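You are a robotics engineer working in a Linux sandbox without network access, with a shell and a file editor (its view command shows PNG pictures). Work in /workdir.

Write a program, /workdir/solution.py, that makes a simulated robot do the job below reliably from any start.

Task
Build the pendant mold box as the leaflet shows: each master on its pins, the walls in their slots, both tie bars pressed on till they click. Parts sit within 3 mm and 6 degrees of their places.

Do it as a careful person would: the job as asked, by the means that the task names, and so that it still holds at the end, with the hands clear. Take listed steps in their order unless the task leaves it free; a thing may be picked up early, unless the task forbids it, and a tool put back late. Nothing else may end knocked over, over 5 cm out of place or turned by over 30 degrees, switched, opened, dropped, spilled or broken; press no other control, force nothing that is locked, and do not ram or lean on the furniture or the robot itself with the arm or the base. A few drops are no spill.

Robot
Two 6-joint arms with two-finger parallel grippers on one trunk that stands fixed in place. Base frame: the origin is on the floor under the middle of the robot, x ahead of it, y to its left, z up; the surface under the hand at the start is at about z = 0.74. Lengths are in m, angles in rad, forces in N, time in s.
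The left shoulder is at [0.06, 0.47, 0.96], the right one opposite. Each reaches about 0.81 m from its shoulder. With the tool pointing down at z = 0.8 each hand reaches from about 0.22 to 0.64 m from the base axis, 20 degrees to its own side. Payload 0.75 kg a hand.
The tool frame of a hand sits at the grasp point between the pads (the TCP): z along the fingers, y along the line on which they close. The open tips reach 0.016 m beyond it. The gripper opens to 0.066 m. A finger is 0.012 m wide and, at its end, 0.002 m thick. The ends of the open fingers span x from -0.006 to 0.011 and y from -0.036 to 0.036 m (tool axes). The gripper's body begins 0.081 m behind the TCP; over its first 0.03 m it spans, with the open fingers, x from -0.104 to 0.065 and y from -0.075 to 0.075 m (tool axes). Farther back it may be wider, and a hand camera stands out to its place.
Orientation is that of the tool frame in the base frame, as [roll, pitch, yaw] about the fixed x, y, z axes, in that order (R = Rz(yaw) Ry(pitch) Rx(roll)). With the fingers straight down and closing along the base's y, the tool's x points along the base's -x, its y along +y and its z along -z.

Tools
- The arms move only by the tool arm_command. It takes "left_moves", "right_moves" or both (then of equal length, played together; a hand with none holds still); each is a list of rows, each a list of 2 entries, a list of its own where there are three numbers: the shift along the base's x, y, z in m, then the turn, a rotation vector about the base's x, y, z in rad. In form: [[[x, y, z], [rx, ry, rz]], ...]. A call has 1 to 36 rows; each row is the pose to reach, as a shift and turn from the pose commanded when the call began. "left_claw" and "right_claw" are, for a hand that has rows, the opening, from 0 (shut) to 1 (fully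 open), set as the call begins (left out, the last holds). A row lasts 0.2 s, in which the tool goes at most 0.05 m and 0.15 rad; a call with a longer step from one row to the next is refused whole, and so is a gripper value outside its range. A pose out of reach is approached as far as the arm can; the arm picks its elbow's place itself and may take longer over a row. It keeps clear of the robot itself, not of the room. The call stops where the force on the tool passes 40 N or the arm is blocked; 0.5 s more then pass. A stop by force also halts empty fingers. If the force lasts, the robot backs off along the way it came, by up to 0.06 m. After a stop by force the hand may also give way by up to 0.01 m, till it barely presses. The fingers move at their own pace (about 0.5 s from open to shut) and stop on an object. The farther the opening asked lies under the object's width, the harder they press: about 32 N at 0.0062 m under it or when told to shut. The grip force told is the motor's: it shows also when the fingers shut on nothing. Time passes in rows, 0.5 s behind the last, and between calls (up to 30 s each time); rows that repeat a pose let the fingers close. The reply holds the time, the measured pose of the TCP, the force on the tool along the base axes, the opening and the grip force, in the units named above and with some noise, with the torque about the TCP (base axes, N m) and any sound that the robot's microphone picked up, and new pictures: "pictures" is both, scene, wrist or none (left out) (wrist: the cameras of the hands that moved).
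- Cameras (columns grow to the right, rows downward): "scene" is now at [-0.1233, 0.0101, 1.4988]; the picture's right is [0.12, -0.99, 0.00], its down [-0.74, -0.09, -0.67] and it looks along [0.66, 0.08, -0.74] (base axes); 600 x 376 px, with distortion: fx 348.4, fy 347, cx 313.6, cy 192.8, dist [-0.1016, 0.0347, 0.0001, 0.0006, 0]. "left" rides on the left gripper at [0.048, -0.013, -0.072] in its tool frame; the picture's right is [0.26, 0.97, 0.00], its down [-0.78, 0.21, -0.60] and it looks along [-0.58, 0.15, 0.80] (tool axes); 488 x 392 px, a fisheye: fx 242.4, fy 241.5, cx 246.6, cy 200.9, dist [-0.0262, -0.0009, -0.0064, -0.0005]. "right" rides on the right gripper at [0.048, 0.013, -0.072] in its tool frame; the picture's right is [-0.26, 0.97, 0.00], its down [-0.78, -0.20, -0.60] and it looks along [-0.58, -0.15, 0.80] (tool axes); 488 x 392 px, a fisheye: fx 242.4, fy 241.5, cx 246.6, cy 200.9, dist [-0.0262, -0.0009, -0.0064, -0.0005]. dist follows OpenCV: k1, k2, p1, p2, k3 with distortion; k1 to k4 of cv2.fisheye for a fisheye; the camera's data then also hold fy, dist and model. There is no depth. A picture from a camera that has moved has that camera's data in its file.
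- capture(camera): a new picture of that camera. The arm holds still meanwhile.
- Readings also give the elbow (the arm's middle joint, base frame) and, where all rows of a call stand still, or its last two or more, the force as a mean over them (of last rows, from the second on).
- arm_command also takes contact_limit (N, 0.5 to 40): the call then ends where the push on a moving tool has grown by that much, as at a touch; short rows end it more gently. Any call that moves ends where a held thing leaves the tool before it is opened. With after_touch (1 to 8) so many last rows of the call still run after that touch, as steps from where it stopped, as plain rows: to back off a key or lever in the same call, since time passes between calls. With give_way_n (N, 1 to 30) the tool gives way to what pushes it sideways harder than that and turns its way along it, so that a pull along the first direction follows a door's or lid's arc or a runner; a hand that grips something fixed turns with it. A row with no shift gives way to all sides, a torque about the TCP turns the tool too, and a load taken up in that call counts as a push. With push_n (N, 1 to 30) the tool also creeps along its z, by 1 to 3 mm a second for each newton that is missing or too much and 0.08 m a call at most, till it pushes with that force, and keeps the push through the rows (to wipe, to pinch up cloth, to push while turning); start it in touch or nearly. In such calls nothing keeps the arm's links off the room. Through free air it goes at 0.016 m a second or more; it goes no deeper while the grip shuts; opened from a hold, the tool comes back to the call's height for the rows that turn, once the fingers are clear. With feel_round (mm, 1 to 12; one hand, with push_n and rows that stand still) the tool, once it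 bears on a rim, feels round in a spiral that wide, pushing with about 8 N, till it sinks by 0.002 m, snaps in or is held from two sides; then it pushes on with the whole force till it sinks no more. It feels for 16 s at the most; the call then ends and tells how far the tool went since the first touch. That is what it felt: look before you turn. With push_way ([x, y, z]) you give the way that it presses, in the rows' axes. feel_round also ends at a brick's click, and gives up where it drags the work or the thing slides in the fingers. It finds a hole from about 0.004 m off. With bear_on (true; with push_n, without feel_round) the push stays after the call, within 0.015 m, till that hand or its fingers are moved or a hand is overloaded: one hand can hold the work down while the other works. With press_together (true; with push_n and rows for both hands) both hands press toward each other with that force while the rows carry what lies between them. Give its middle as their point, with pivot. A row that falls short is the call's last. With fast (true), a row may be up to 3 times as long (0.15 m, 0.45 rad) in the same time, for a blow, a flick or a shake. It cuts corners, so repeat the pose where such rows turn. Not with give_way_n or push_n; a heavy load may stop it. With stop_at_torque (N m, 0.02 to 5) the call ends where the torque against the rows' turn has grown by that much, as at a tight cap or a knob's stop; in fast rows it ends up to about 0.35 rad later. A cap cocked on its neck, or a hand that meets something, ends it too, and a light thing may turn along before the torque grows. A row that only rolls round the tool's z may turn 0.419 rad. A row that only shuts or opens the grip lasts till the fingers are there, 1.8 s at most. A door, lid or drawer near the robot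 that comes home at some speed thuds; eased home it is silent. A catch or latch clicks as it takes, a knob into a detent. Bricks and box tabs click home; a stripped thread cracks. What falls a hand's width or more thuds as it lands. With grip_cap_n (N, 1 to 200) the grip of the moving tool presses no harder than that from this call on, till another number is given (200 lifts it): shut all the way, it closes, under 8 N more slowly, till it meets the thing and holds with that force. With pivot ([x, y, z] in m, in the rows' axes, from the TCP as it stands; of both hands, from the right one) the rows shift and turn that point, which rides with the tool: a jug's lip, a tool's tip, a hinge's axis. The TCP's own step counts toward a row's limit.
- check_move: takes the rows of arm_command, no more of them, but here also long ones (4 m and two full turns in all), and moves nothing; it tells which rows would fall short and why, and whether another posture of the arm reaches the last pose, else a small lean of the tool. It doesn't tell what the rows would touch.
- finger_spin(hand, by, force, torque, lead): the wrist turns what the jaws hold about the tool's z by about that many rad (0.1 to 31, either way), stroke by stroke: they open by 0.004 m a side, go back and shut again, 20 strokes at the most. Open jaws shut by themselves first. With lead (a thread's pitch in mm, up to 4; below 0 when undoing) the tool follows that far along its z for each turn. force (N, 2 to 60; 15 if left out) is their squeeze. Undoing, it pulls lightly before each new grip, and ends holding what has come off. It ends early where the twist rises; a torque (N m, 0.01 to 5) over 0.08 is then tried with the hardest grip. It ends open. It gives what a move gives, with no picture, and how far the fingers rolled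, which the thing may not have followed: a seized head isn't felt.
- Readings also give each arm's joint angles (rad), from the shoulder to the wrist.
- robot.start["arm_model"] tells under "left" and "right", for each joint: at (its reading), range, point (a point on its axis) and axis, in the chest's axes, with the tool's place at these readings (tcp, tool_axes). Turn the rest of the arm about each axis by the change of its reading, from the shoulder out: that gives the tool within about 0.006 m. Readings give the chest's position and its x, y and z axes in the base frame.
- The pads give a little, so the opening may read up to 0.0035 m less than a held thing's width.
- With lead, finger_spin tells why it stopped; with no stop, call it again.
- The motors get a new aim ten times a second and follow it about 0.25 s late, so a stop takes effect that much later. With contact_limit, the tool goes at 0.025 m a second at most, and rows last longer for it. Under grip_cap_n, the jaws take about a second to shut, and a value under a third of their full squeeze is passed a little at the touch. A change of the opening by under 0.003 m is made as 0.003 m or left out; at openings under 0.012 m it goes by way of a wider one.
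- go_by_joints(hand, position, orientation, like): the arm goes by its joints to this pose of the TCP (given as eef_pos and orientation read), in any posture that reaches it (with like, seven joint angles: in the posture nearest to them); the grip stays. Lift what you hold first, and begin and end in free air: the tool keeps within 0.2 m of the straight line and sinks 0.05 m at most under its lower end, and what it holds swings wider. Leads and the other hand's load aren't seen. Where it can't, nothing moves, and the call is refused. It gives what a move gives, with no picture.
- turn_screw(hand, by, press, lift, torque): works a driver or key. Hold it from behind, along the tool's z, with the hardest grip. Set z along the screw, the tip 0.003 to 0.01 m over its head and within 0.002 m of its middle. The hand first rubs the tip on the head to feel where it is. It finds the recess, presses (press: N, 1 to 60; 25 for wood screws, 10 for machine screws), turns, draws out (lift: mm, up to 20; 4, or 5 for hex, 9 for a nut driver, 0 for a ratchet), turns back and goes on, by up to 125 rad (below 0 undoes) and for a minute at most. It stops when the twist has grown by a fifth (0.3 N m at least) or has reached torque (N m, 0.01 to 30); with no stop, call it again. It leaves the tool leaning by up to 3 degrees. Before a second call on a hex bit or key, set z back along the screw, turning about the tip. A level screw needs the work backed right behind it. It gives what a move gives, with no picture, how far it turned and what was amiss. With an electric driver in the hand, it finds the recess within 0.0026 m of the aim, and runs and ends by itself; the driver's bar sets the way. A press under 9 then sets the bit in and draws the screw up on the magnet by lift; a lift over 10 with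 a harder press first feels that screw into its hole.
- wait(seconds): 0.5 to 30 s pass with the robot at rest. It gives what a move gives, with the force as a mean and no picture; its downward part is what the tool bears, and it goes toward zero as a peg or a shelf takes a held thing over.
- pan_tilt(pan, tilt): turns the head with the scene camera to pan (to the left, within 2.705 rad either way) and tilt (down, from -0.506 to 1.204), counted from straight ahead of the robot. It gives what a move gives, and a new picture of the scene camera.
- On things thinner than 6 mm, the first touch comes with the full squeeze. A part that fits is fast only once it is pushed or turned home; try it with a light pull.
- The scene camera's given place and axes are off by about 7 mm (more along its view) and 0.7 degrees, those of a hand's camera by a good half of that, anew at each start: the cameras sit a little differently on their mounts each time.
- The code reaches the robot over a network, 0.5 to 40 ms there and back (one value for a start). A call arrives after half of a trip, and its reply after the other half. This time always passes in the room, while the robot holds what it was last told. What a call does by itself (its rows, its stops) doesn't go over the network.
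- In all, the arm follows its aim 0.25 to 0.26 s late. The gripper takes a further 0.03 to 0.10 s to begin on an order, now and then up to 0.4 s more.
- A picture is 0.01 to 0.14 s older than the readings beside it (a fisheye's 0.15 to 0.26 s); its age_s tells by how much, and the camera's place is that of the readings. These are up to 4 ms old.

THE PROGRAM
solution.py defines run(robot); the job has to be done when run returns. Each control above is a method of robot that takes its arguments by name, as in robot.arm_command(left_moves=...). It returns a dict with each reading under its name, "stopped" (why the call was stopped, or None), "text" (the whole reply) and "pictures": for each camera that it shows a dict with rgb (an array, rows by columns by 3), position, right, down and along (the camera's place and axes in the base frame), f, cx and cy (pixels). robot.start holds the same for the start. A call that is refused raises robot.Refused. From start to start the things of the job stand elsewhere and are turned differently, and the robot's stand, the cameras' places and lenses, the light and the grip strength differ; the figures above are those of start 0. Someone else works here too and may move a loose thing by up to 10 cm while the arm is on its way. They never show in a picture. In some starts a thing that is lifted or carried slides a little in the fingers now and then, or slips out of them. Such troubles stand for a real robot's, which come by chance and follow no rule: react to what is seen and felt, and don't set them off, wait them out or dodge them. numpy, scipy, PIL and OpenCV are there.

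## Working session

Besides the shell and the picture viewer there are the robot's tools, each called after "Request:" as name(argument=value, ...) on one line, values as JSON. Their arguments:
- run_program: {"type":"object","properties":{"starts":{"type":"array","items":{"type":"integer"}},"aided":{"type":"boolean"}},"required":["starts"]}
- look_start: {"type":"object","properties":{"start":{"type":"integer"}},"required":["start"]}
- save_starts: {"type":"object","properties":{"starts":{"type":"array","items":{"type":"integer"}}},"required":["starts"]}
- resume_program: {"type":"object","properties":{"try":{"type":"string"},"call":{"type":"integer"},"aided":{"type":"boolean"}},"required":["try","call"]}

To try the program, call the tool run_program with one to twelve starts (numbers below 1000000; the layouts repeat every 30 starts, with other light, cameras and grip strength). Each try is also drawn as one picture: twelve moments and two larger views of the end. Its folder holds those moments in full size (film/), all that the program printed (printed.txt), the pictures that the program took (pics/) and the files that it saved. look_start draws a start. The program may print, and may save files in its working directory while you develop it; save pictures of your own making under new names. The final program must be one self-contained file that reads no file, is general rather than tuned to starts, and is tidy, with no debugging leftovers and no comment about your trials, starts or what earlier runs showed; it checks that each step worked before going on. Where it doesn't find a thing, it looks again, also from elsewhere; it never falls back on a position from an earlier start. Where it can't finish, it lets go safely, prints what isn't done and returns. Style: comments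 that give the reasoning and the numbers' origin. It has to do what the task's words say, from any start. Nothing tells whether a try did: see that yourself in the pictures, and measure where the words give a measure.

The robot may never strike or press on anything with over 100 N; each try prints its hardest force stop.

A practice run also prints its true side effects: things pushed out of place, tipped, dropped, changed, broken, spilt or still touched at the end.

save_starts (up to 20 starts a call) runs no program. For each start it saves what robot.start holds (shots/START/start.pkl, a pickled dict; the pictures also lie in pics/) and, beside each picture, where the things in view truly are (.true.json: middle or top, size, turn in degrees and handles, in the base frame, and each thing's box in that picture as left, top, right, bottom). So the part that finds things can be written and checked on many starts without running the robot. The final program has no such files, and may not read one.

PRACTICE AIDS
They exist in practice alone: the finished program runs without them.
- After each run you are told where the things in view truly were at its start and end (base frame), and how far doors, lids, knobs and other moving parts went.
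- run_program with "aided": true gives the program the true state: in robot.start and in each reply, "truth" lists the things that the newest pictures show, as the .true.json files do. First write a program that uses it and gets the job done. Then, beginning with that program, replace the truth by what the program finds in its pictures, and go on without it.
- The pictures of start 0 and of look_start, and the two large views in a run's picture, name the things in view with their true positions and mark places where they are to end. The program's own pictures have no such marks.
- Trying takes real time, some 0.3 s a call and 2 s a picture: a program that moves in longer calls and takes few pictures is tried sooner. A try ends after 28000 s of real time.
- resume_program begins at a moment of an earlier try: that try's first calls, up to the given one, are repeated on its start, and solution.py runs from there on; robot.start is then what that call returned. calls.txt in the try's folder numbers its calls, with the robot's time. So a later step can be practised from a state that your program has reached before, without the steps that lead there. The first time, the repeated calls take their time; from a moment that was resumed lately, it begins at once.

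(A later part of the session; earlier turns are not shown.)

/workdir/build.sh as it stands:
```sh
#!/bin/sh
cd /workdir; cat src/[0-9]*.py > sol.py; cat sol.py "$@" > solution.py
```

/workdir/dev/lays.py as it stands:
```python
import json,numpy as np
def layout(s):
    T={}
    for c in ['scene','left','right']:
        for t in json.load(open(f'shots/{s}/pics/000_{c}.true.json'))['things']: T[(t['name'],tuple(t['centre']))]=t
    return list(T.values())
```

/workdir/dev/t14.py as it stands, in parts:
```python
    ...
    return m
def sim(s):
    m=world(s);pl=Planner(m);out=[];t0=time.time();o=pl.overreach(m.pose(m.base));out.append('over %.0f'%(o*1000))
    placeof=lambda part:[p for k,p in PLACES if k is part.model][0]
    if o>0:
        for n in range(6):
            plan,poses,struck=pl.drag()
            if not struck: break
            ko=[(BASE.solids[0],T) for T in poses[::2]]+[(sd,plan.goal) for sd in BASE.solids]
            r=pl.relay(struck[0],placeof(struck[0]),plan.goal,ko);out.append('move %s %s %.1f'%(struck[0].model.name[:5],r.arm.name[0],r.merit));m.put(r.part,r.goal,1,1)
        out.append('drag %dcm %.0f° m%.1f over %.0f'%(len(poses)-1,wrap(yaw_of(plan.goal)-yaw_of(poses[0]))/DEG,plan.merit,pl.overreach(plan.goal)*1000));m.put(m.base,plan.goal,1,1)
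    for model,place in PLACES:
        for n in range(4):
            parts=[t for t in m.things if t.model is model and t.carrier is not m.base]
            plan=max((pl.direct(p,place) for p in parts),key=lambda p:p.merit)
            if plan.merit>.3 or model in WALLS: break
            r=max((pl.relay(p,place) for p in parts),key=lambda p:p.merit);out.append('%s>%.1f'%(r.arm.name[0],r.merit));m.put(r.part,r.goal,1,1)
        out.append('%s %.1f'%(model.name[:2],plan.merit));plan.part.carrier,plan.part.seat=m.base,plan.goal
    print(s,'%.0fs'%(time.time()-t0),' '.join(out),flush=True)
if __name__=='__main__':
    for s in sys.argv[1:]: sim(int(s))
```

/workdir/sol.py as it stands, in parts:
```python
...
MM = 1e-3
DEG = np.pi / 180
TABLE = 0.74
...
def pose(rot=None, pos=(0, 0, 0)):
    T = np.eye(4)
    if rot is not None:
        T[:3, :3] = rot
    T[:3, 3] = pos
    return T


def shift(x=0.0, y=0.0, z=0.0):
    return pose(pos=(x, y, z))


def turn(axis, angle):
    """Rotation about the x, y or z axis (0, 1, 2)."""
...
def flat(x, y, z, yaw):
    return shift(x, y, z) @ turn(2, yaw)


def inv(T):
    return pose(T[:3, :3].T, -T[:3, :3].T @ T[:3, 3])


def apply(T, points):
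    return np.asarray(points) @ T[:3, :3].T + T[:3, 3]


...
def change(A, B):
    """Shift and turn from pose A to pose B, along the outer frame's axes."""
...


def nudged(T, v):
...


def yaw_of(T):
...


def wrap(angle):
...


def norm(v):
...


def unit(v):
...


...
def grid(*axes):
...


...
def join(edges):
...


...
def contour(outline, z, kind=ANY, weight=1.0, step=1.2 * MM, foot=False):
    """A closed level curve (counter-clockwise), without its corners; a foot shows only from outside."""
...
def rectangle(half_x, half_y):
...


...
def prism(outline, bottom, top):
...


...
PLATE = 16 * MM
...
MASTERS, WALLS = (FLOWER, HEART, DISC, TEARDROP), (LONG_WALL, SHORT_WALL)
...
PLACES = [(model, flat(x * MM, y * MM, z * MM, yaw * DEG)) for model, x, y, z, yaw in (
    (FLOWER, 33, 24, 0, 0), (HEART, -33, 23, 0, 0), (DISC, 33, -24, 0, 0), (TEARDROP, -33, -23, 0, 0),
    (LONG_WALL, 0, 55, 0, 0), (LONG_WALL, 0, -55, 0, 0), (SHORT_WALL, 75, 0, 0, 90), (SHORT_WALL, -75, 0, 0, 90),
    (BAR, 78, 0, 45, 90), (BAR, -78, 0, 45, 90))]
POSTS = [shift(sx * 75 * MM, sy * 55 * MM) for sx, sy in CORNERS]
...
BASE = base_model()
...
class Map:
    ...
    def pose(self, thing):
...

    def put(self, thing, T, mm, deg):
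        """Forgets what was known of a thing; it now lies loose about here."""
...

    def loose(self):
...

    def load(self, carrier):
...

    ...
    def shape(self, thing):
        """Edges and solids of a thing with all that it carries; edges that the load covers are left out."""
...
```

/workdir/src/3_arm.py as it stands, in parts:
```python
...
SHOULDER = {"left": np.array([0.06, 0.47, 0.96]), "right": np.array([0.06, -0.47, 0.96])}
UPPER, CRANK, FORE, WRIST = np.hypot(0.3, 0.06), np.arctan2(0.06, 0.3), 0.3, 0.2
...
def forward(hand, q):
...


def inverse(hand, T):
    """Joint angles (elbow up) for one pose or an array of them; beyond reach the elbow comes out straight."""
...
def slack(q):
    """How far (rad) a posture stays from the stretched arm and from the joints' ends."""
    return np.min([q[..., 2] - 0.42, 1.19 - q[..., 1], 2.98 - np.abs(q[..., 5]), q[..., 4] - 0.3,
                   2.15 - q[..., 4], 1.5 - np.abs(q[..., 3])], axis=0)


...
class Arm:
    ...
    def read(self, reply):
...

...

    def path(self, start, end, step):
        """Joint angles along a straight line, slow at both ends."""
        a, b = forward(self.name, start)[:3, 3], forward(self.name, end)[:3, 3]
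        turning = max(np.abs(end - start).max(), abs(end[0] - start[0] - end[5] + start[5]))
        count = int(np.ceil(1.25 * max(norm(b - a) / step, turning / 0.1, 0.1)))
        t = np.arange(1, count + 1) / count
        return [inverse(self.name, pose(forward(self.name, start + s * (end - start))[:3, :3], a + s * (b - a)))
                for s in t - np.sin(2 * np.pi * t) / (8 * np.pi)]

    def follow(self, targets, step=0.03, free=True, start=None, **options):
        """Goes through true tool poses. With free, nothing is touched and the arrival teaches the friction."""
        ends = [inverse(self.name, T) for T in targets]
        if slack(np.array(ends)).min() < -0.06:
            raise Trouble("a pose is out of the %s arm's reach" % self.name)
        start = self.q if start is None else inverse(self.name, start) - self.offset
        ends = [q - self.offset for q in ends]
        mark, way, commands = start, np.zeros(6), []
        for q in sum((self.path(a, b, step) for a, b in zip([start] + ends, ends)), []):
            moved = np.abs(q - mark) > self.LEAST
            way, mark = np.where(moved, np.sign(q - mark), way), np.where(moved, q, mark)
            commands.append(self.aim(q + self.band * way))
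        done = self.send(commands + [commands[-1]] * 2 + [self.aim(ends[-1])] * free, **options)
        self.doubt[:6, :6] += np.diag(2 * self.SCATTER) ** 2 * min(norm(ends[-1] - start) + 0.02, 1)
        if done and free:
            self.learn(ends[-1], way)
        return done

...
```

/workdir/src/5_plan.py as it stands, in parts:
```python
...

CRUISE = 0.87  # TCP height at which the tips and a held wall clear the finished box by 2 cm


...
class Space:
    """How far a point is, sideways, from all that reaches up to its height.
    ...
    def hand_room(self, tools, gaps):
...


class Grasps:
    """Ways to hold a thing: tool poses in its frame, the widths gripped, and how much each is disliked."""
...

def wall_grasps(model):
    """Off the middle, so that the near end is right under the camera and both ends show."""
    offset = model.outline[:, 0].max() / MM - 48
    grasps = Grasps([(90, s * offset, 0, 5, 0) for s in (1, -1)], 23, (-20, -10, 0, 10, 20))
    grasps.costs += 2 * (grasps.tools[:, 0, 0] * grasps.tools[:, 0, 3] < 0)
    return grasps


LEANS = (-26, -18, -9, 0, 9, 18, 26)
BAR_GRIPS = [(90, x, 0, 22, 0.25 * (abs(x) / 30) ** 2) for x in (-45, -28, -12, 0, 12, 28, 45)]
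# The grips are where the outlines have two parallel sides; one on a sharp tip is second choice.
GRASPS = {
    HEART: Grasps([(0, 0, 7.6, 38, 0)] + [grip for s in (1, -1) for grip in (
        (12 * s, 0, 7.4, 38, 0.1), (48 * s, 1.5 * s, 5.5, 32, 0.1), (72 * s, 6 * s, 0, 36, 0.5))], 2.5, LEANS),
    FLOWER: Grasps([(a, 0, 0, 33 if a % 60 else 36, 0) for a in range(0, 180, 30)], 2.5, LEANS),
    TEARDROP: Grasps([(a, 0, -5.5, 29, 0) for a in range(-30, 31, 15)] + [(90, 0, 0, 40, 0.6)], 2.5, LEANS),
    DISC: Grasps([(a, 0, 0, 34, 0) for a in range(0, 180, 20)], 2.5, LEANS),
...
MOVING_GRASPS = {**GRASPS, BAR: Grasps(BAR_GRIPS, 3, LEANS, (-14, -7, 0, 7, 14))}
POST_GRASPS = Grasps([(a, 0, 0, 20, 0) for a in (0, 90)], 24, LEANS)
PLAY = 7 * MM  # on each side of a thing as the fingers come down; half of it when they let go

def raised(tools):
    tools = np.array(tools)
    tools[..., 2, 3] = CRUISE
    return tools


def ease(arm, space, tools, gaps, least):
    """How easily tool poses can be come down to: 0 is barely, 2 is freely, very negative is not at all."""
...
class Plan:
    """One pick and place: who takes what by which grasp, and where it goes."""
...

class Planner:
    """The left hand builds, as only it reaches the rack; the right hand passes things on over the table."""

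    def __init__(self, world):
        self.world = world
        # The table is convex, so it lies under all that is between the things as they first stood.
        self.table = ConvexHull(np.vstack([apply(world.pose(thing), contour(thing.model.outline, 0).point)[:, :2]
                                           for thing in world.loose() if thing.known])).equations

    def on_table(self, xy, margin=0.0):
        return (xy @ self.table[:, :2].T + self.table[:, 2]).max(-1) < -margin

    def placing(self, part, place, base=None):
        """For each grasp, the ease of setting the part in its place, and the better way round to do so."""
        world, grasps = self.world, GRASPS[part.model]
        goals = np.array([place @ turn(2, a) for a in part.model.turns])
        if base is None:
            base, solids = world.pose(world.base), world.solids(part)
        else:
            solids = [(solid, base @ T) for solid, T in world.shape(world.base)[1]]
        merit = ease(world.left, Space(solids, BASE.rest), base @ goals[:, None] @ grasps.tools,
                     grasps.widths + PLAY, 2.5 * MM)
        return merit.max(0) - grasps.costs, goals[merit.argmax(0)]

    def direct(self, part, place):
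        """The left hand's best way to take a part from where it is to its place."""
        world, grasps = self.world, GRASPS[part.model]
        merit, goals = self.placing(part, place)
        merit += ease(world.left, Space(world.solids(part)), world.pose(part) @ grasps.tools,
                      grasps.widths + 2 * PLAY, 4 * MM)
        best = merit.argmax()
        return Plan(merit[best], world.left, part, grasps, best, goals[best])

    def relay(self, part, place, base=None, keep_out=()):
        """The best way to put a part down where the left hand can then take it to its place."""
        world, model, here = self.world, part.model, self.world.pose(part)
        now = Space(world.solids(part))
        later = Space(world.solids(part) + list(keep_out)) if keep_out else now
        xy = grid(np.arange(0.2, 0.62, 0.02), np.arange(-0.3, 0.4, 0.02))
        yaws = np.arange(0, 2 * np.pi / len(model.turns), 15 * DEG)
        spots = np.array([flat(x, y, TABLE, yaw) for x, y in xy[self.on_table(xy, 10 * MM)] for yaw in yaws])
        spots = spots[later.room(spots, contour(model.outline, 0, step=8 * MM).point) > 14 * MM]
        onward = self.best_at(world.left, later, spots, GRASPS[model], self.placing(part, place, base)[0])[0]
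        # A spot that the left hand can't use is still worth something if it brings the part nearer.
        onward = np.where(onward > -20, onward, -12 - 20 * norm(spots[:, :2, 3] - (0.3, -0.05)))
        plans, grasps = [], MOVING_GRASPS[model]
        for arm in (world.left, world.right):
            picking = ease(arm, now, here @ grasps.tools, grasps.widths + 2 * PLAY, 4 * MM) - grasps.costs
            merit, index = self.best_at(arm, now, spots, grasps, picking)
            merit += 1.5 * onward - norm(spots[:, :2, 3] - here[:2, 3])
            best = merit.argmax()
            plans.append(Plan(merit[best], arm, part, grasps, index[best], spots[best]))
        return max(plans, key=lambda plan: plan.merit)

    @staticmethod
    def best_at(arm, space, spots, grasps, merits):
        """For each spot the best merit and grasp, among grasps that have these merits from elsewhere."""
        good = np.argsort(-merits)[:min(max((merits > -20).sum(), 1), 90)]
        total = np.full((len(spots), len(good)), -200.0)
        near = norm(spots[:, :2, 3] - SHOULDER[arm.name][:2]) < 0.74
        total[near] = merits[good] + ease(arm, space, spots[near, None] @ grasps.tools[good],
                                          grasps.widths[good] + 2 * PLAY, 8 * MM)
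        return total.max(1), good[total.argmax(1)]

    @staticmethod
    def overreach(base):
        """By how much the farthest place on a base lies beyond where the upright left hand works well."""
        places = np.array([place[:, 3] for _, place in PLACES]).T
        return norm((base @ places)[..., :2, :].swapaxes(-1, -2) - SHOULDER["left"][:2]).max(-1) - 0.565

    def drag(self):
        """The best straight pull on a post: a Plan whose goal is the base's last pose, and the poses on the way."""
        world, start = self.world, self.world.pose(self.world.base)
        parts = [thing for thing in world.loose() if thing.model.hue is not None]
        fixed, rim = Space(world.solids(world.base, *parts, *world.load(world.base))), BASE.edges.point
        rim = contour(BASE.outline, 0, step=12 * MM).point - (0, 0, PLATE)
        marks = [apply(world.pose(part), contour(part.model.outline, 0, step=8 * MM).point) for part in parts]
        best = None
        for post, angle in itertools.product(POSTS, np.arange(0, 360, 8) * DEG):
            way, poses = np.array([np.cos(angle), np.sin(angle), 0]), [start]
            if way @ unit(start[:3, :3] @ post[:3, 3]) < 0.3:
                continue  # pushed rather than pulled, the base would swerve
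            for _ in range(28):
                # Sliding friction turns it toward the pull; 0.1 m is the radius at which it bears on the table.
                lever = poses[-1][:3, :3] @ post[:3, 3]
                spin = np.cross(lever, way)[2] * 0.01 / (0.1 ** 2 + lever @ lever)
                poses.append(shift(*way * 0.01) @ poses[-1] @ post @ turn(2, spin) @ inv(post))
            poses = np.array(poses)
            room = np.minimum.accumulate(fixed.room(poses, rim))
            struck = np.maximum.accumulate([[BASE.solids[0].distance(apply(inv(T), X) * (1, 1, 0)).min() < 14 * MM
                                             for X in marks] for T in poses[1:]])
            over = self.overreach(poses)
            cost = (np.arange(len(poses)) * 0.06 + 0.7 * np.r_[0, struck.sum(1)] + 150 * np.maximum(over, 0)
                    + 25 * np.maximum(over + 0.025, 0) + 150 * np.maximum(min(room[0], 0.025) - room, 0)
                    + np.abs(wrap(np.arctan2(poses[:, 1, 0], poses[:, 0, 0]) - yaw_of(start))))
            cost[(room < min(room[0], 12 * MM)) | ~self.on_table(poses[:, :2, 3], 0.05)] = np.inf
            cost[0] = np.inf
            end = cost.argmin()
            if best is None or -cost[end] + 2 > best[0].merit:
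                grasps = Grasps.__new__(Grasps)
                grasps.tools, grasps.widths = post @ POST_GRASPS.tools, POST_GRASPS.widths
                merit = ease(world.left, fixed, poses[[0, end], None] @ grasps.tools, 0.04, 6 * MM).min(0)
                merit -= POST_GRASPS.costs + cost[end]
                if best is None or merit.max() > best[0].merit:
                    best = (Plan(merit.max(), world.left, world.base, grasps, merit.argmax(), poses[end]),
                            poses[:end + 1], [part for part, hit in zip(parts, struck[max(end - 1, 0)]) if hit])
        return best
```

View /workdir/start0/pics/000_scene.png

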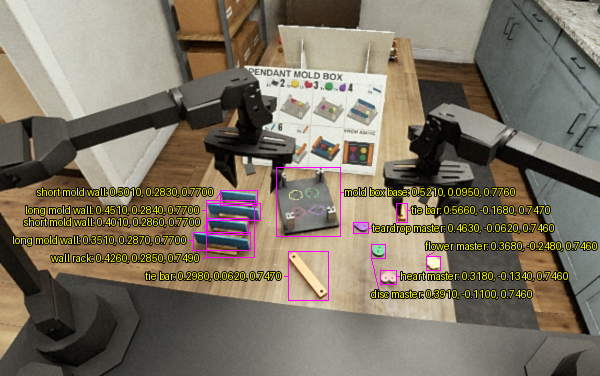

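```bash
cd /workdir && python - <<'E'
import re
p='src/3_arm.py';s=open(p).read()
s=s.replace("q[..., 2] - 0.42, 1.19 - q[..., 1],","q[..., 2] - 0.42, 2 * (1.22 - q[..., 1]),")
old=s[s.index("    def path(self"):s.index("    def follow(")]
new='''    def path(self, start, end, step):
        """Joint angles on the way, slow at both ends.

        The wrist goes straight, so it stays within reach, and the hand turns about the upright the
        way round that its last joint allows, so that what it holds stays level.
        """
        A, B = (forward(self.name, q) @ shift(z=-WRIST) for q in (start, end))
        yaw = end[0] - start[0] - end[5] + start[5]
        rest = change(A, pose((turn(2, -yaw) @ B)[:3, :3], B[:3, 3]))
        count = int(np.ceil(1.25 * max(norm(rest[:3]) / step, abs(yaw + rest[5]) / 0.1, norm(rest[3:]) / 0.07, 0.1)))
        t = np.arange(1, count + 1) / count
        wrists = [nudged(nudged(A, s * rest), np.r_[0, 0, 0, 0, 0, s * yaw]) for s in t - np.sin(2 * np.pi * t) / 25]
        return list(inverse(self.name, np.array(wrists) @ shift(z=WRIST)))

'''
s=s.replace(old,new);open(p,'w').write(s)

p='src/5_plan.py';s=open(p).read()
s=s.replace('''CRUISE = 0.87  # TCP height at which the tips and a held wall clear the finished box by 2 cm
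''','''CRUISE = 1.07  # height of the wrist at which the tips and a held wall clear the finished box by 2 cm
''')
s=s.replace("tools[..., 2, 3] = CRUISE\n","tools[..., 2, 3] = CRUISE + WRIST * tools[..., 2, 2]\n")
old=s[s.index("def wall_grasps"):s.index("BAR_GRIPS = [")]
new='''def wall_grasps(model):
    """Best a little off the middle, so that both ends show; nearer an end and with a lean, the hand reaches farther."""
    half = model.outline[:, 0].max() / MM
    grasps = Grasps([(90, s * (half - end), 0, 5, cost) for s in (1, -1) for end, cost in ((48, 0), (32, 0.3))],
                    23, LEANS)
    grasps.costs += 2 * (grasps.tools[:, 0, 0] * grasps.tools[:, 0, 3] < 0)
    return grasps


LEANS = (-26, -18, -9, 0, 9, 18, 26)
'''
s=s.replace(old,new)
s=s.replace('''POST_GRASPS = Grasps([(a, 0, 0, 20, 0) for a in (0, 90)], 24, LEANS)
''','''POST_GRASPS = [Grasps([(a, *post[:2, 3] / MM, 20, 0) for a in (0, 90)], 24, LEANS) for post in POSTS]
''')
old=s[s.index("class Planner:"):]
new='''class Planner:
    """Chooses the hand and grasp for each part, and makes room or reach where there is none."""

    def __init__(self, world):
        self.world, self.arms = world, (world.left, world.right)
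        # The table is convex, so it lies under all that is between the things as they first stood.
        self.table = ConvexHull(np.vstack([apply(world.pose(thing), contour(thing.model.outline, 0).point)[:, :2]
                                           for thing in world.loose() if thing.known])).equations
        # Which grasps have room at each place, either way round, when the parts before it are in.
        base, self.roomy = flat(0.45, 0, BASE.rest, 0), []
        solids = [(solid, base) for solid in BASE.solids]
        for model, place in PLACES:
            grasps, space = GRASPS[model], Space(solids, BASE.rest)
            self.roomy.append(np.array([space.hand_room(base @ goal @ grasps.tools, grasps.widths + PLAY) > 4 * MM
                                        for goal in ways_round(model, place)]))
            solids.append((model.solids[0], base @ place))

    def on_table(self, xy, margin=0.0):
        return (xy @ self.table[:, :2].T + self.table[:, 2]).max(-1) < -margin

    def placing(self, arm, part, place, base=None):
        """For each grasp, the ease of setting the part in its place, and the better way round to do so."""
        world, grasps, goals = self.world, GRASPS[part.model], ways_round(part.model, place)
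        if base is None:
            base, solids = world.pose(world.base), world.solids(part)
        else:
            solids = [(solid, base @ T) for solid, T in world.shape(world.base)[1]]
        merit = ease(arm, Space(solids, BASE.rest), base @ goals[:, None] @ grasps.tools, grasps.widths + PLAY, 2.5 * MM)
        return merit.max(0) - grasps.costs, goals[merit.argmax(0)]

    def direct(self, arm, part, place):
        """A hand's best way to take a part from where it is to its place."""
        world, grasps = self.world, GRASPS[part.model]
        merit, goals = self.placing(arm, part, place)
        merit += ease(arm, Space(world.solids(part)), world.pose(part) @ grasps.tools, grasps.widths + 2 * PLAY, 4 * MM)
        best = merit.argmax()
        return Plan(merit[best], arm, part, grasps, best, goals[best])

    def spots(self, model, space):
        """Free poses on the table."""
        xy = grid(np.arange(0.2, 0.62, 0.02), np.arange(-0.36, 0.4, 0.02))
        yaws = np.arange(0, 2 * np.pi / len(model.turns), 15 * DEG)
        spots = np.array([flat(x, y, TABLE, yaw) for x, y in xy[self.on_table(xy, 10 * MM)] for yaw in yaws])
        return spots[space.room(spots, contour(model.outline, 0, step=8 * MM).point) > 16 * MM]

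    def relay(self, part, place, base=None, keep_out=()):
        """The best way to put a part down where a hand can then take it to its place."""
        world, model, here = self.world, part.model, self.world.pose(part)
        now = Space(world.solids(part))
        later = Space(world.solids(part) + list(keep_out)) if keep_out else now
        spots = self.spots(model, later)
        onward = np.max([self.best_at(arm, later, spots, GRASPS[model], self.placing(arm, part, place, base)[0])[0]
                         for arm in self.arms], 0)
        # Any other spot is still worth something if it lies nearer to where both hands reach.
        onward = np.where(onward > -20, onward, -2 - 10 * norm(spots[:, :2, 3] - (0.3, 0)))
        plans, grasps = [], MOVING_GRASPS[model]
        for arm in self.arms:
            picking = ease(arm, now, here @ grasps.tools, grasps.widths + 2 * PLAY, 4 * MM) - grasps.costs
            merit, index = self.best_at(arm, now, spots, grasps, picking)
            merit += 1.5 * onward - norm(spots[:, :2, 3] - here[:2, 3])
            best = merit.argmax()
            plans.append(Plan(merit[best], arm, part, grasps, index[best], spots[best]))
        return best_of(plans)

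    @staticmethod
    def best_at(arm, space, spots, grasps, merits):
        """For each spot the best merit and grasp, among grasps that have these merits from elsewhere."""
        good = np.argsort(-merits)[:np.clip((merits > -20).sum(), 1, 60)]
        total = np.full((len(spots), len(good)), -200.0)
        near = norm(spots[:, :2, 3] - SHOULDER[arm.name][:2]) < 0.74
        total[near] = merits[good] + ease(arm, space, spots[near, None] @ grasps.tools[good],
                                          grasps.widths[good] + 2 * PLAY, 8 * MM)
        return total.max(1), good[total.argmax(1)]

    def overreach(self, bases, todo):
        """For poses of the base, by how much the hardest place to do lies beyond where a hand works well."""
        def stretch(arm, poses, grasps):
            wrists = poses @ (grasps.tools @ (0, 0, -WRIST, 1)).T
            return norm(wrists[..., :2, :].swapaxes(-1, -2) - SHOULDER[arm.name][:2]) + 0.015 * grasps.costs

        def least(k, source):
            """Flat parts can be passed on over the table, but a wall has to come straight from the rack."""
            model, place = PLACES[k]
            poses, grasps = bases[:, None] @ ways_round(model, place), GRASPS[model]
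            return np.min([np.maximum(stretch(arm, poses, grasps) + ~self.roomy[k], 0 if source is None else stretch(
                arm, self.world.pose(source), grasps)).min((1, 2)) for arm in self.arms], 0)

        worst = [least(k, None) for k in todo if PLACES[k][0] not in WALLS]
        for model in WALLS:
            places = [k for k in todo if PLACES[k][0] is model]
            walls = [part for part in self.world.load(self.world.rack) if part.model is model] + [None, None]
            if places:
                worst.append(np.min([np.max(list(map(least, places, order)), 0)
                                     for order in itertools.permutations(walls[:len(places)])], 0))
        return np.max(worst, 0) - 0.582

    def drag(self, todo):
        """The best straight pull on a post: a Plan, the base's poses on the way, and the parts that lie in it."""
        world, start = self.world, self.world.pose(self.world.base)
        parts = [thing for thing in world.loose() if thing.model.hue is not None]
        fixed = Space(world.solids(world.base, *parts, *world.load(world.base)))
        rim = contour(BASE.outline, -PLATE, step=12 * MM).point
        marks = [apply(world.pose(part), contour(part.model.outline, 0, step=8 * MM).point) for part in parts]
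        options = []
        for (post, grasps), angle in itertools.product(zip(POSTS, POST_GRASPS), np.arange(0, 360, 8) * DEG):
            way, poses = np.array([np.cos(angle), np.sin(angle), 0]), [start]
            if way @ unit(start[:3, :3] @ post[:3, 3]) < 0:
                continue  # pushed rather than pulled, the base would swerve
            for _ in range(24):
                # Sliding friction turns it toward the pull; 0.1 m is the radius at which it bears on the table.
                lever = poses[-1][:3, :3] @ post[:3, 3]
                spin = np.cross(lever, way)[2] * 0.01 / (0.1 ** 2 + lever @ lever)
                poses.append(shift(*way * 0.01) @ poses[-1] @ post @ turn(2, spin) @ inv(post))
            poses = np.array(poses)
            room = fixed.room(poses, rim)
            gaps = np.array([[(np.abs(apply(inv(T), X)[:, :2]) - BASE.outline[2]).max(1).min() for X in marks]
                             for T in poses]).reshape(len(poses), -1)
            struck = np.maximum.accumulate(gaps < np.minimum(gaps[0] - MM, 0.015)) | (gaps < np.minimum(gaps[0], 0.03))
            over = self.overreach(poses, todo)
            cost = (0.06 * np.arange(len(poses)) + 0.7 * struck.sum(1) + 150 * np.maximum(over, 0)
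                    + 25 * np.maximum(over + 0.025, 0) + 100 * np.maximum(min(room[0], 0.025) - room, 0)
                    + np.abs(wrap(np.arctan2(poses[:, 1, 0], poses[:, 0, 0]) - yaw_of(start))))
            cost[(np.minimum.accumulate(room) < min(room[0], 12 * MM)) | ~self.on_table(poses[:, :2, 3], 0.05)] = np.inf
            end = 1 + cost[1:].argmin()
            for arm in self.arms:
                merit = ease(arm, fixed, poses[[0, end], None] @ grasps.tools, 0.04, 6 * MM).min(0) - grasps.costs
                options.append((Plan(merit.max() - cost[end], arm, world.base, grasps, merit.argmax(), poses[end]),
                                poses[:end + 1], [part for part, hit in zip(parts, struck[end]) if hit]))
        return max(options, key=lambda option: option[0].merit)
'''
s=s.replace(old,new)
s=s.replace('''class Planner:
''','''def best_of(plans):
    return max(plans, key=lambda plan: plan.merit)


def ways_round(model, place):
    return np.array([place @ turn(2, angle) for angle in model.turns])


class Planner:
''')
open(p,'w').write(s)

p='dev/t14.py';s=open(p).read()
s=s[:s.index('def sim(s)')]+'''def sim(s):
    m=world(s);pl=Planner(m);out=[];t0=time.time();todo=list(range(10));over=lambda:pl.overreach(m.pose(m.base)[None],todo)[0];out.append('over %.0f'%(over()*1000))
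    placeof=lambda part:[p for k,p in PLACES if k is part.model][0]
    for d in range(3):
        if over()<=0: break
        for n in range(6):
            plan,poses,struck=pl.drag(todo)
            if not struck: break
            ko=[(BASE.solids[0],T) for T in poses[::2]]+[(sd,plan.goal) for sd in BASE.solids]+[(prism(rectangle(.115,.095),-PLATE,0),plan.goal)]
            r=pl.relay(struck[0],placeof(struck[0]),plan.goal,ko);out.append('move %s %s %.1f'%(struck[0].model.name[:5],r.arm.name[0],r.merit));m.put(r.part,r.goal,1,1)
        m.put(m.base,plan.goal,1,1);out.append('DRAG %s %dcm %.0f° m%.1f over %.0f'%(plan.arm.name[0],len(poses)-1,wrap(yaw_of(plan.goal)-yaw_of(poses[0]))/DEG,plan.merit,over()*1000))
    for k in range(10):
        model=PLACES[k][0]
        for n in range(4):
            parts=[t for t in m.things if t.model is model and t.carrier is not m.base]
            ks=[j for j in todo if PLACES[j][0] is model]
            plan,j=min(((best_of(pl.direct(a,p,PLACES[j][1]) for p in parts for a in pl.arms),j) for j in ks),key=lambda e:e[0].merit)
            if plan.merit>.3 or model in WALLS: break
            r=best_of(pl.relay(p,PLACES[j][1]) for p in parts);out.append('%s>%.1f'%(r.arm.name[0],r.merit));m.put(r.part,r.goal,1,1)
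        todo.remove(j);out.append('%s/%s %.1f'%(model.name[:2],plan.arm.name[0],plan.merit));plan.part.carrier,plan.part.seat=m.base,plan.goal
    print(s,'%.0fs'%(time.time()-t0),' '.join(out),flush=True)
if __name__=='__main__':
    for s in sys.argv[1:]: sim(int(s))
'''
open(p,'w').write(s)
E
./build.sh; export OMP_NUM_THREADS=1 OPENBLAS_NUM_THREADS=1; (timeout 560 python dev/t14.py $(seq 0 2 28) > v/a.txt 2>&1 &  timeout 560 python dev/t14.py $(seq 1 2 29) > v/b.txt 2>&1; wait); sort -n v/a.txt v/b.txt
```

```text
0 8s over 17 DRAG l 4cm -3° m1.7 over -26 r>9.7 fl/l 4.0 he/l 2.9 di/l 2.8 r>9.8 te/l 4.0 lo/l 3.8 lo/l 4.0 sh/l 3.8 sh/l 4.0 ti/l 3.6 ti/r 2.1
1 14s over 70 move disc  l 9.9 move teard l 10.0 DRAG l 7cm 17° m1.0 over -15 r>9.3 fl/l 3.7 he/l 3.8 di/l 3.8 te/l 4.0 lo/l 3.7 lo/l 4.0 sh/l 3.4 sh/l 3.9 r>8.9 ti/l 3.3 r>8.8 ti/l 3.8
2 8s over 116 move teard l 8.5 DRAG l 19cm 10° m0.7 over -23 fl/r 3.0 he/l 3.6 r>9.1 di/l 4.0 te/l 3.6 lo/l 4.0 lo/l 4.0 sh/l 4.0 sh/l 4.0 ti/r 2.8 r>8.4 ti/r 3.6
3 8s over 39 move heart r 9.6 DRAG r 20cm -48° m-0.6 over -1 fl/r 3.9 he/r 3.9 di/r 3.8 te/r 3.1 lo/l 3.9 lo/l 4.0 sh/l 3.3 sh/l 4.0 ti/r 3.8 ti/r 3.6
4 9s over 78 move tie b l 9.5 DRAG l 10cm -6° m1.2 over -26 fl/l 3.9 r>9.7 he/l 3.9 r>9.4 di/l 3.7 te/l 3.1 lo/l 3.7 lo/l 3.9 sh/l 3.7 sh/l 4.0 ti/l 3.5 l>-92.7 ti/l 3.8
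5 10s over 31 DRAG l 10cm -27° m0.3 over -0 fl/l 3.4 he/l 3.6 di/l 3.4 r>9.3 te/l 4.0 lo/l 3.2 lo/l 3.9 sh/l 3.3 sh/l 3.9 r>9.4 ti/r 3.5 ti/l 3.8
6 9s over 23 DRAG l 4cm 6° m1.7 over -25 r>9.7 fl/l 4.0 he/r 3.1 r>9.8 di/l 4.0 r>9.5 te/l 3.9 lo/l 3.8 lo/l 3.8 sh/l 3.9 sh/l 3.7 ti/l 3.8 ti/l 3.6
7 9s over 36 DRAG l 4cm 0° m1.0 over 1 DRAG l 1cm 2° m1.3 over -6 fl/l 3.6 he/l 3.8 di/l 3.6 te/l 4.0 lo/l 3.4 lo/l 4.0 sh/l 3.3 sh/l 4.0 r>8.7 ti/l 3.2 l>-92.5 ti/l 3.8
8 10s over 91 move tie b l 9.4 DRAG l 9cm -15° m0.5 over -1 r>9.2 fl/l 3.7 he/l 3.3 r>8.6 di/l 3.8 te/l 3.9 lo/l 3.3 lo/l 3.8 sh/l 3.5 sh/l 4.0 ti/l 3.5 r>9.6 ti/l 3.9
9 10s over -56 fl/r 3.8 he/l 3.8 di/r 3.2 r>9.8 te/l 4.0 lo/l 4.0 lo/l 3.9 sh/l 4.0 sh/l 3.9 r>9.5 ti/l 3.8 r>9.4 ti/l 3.7
10 9s over 0 DRAG r 1cm -0° m1.4 over -2 fl/r 3.7 r>9.1 he/r 3.9 di/r 3.5 te/r 3.7 lo/r -98.0 lo/r 2.6 sh/l 3.2 sh/l 3.4 r>8.5 ti/l 3.2 ti/r 3.6
11 9s over 14 DRAG l 2cm -5° m1.4 over -8 fl/l 3.9 he/r 3.6 di/r 2.9 te/r 3.6 lo/l 3.6 lo/l 4.0 sh/l 3.0 sh/l 3.9 r>9.5 ti/l 3.8 ti/r 3.7
12 9s over -39 fl/r 2.1 r>9.5 he/l 3.8 di/r 2.9 r>9.9 te/l 4.0 lo/l 3.9 lo/l 3.8 sh/l 4.0 sh/l 3.8 r>9.4 ti/l 3.8 r>9.1 ti/l 3.7
13 12s over 56 move disc  l 10.0 DRAG l 7cm 17° m1.3 over -29 r>9.4 fl/l 3.9 he/l 3.9 di/l 4.0 te/l 3.7 lo/l 3.9 lo/l 3.8 sh/l 3.9 sh/l 3.9 r>9.4 ti/l 3.7 r>8.8 ti/l 3.8
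14 6s over 19 DRAG l 4cm -7° m1.6 over -31 fl/l 3.9 he/l 3.7 di/l 3.9 te/l 3.9 lo/l 3.9 lo/l 3.8 sh/l 3.7 sh/l 3.7 ti/l 2.3 r>8.5 ti/l 3.5
15 10s over 50 DRAG l 6cm -13° m1.4 over -25 r>9.6 fl/l 3.9 he/l 3.9 di/l 4.0 te/l 3.7 lo/l 3.9 lo/l 3.9 sh/l 3.7 sh/l 4.0 r>9.2 ti/l 3.5 r>9.6 ti/l 3.9
16 4s over -93 fl/r 3.9 he/l 2.6 di/r 3.6 te/l 3.7 lo/l 4.0 lo/l 3.9 sh/l 4.0 sh/l 3.9 ti/r 3.8 ti/l 3.8
17 7s over 45 DRAG l 9cm -22° m0.3 over 0 DRAG l 2cm -5° m1.5 over -15 fl/r 3.2 he/r 2.9 di/r 3.2 r>9.0 te/l 4.0 lo/l 3.4 lo/l 3.9 sh/l 3.7 sh/l 4.0 ti/l 3.5 ti/r 3.5
18 7s over 12 move disc  r 9.9 DRAG r 13cm -26° m0.0 over 1 DRAG r 1cm -3° m1.5 over -10 fl/r 4.0 he/r 3.8 di/r 4.0 te/r 3.8 lo/r 2.4 lo/l 4.0 sh/l 3.4 sh/l 4.0 ti/r 2.9 ti/r 3.5
19 9s over 21 move heart r 9.8 move disc  r 9.8 DRAG l 19cm 45° m-0.3 over -25 fl/r 3.7 he/r 3.9 di/r 4.0 te/r 3.9 lo/l 3.5 lo/l 3.9 sh/l 3.7 sh/l 4.0 ti/r 3.7 ti/r 3.4
20 8s over 98 move flowe r 9.9 move disc  l 9.8 DRAG l 20cm -1° m0.7 over -28 fl/r 4.0 he/r 3.7 di/l 3.9 te/r 3.7 lo/l 4.0 lo/l 3.7 sh/l 4.0 sh/l 3.9 ti/r 3.7 ti/r 3.8
21 11s over -63 fl/l 3.6 he/l 3.3 r>9.8 di/l 4.0 te/l 4.0 lo/l 4.0 lo/l 3.9 sh/l 4.0 sh/l 4.0 r>9.5 ti/l 3.8 r>9.4 ti/l 3.8
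22 8s over 42 DRAG l 8cm -16° m1.2 over -29 r>9.8 fl/l 4.0 he/l 3.8 di/l 4.0 te/l 3.9 lo/l 3.9 lo/l 3.7 sh/l 3.9 sh/l 3.8 ti/l 2.4 r>9.4 ti/l 3.8
23 8s over 19 DRAG l 2cm 3° m1.3 over -6 fl/l 3.9 he/l 3.1 di/l 3.3 te/l 3.7 lo/l 3.7 lo/l 4.0 sh/l 3.3 sh/l 4.0 r>8.7 ti/l 3.2 ti/r 2.5
24 9s over -7 fl/l 3.9 he/l 3.9 di/l 2.5 r>9.8 te/l 4.0 lo/l 3.9 lo/l 3.9 sh/l 3.3 sh/l 3.8 r>9.0 ti/l 3.3 r>8.5 ti/l 3.8
25 9s over 64 DRAG l 6cm -8° m-0.3 over 2 DRAG l 1cm -3° m1.2 over -1 fl/r 3.7 he/l 3.2 di/r 3.3 te/r 3.6 lo/l 3.6 lo/l 4.0 sh/l 3.3 sh/l 4.0 r>9.4 ti/r 3.8 r>8.8 ti/l 3.8
26 10s over -3 fl/l 3.7 r>9.4 he/l 3.8 di/r 2.7 te/l 4.0 lo/l 3.7 lo/l 3.7 sh/l 3.3 sh/l 4.0 r>9.8 ti/r 3.3 r>9.7 ti/l 3.9
27 7s over 3 DRAG l 3cm -0° m1.8 over -26 fl/r 3.6 he/l 3.2 di/r 3.0 r>9.4 te/l 4.0 lo/l 3.9 lo/l 3.9 sh/l 3.7 sh/l 3.7 ti/l 3.4 ti/r 3.5
28 6s over 27 DRAG l 4cm 9° m0.9 over -7 fl/l 4.0 he/l 3.4 r>9.5 di/l 3.9 te/l 2.6 lo/l 3.4 lo/l 3.7 sh/l 3.3 sh/l 4.0 ti/l 3.0 ti/l 3.8
29 10s over -13 fl/l 3.9 r>9.2 he/l 3.6 di/l 1.0 r>9.5 te/l 3.9 lo/l 3.6 lo/l 3.9 sh/l 3.6 sh/l 4.0 r>8.9 ti/l 3.5 ti/r 3.5
```

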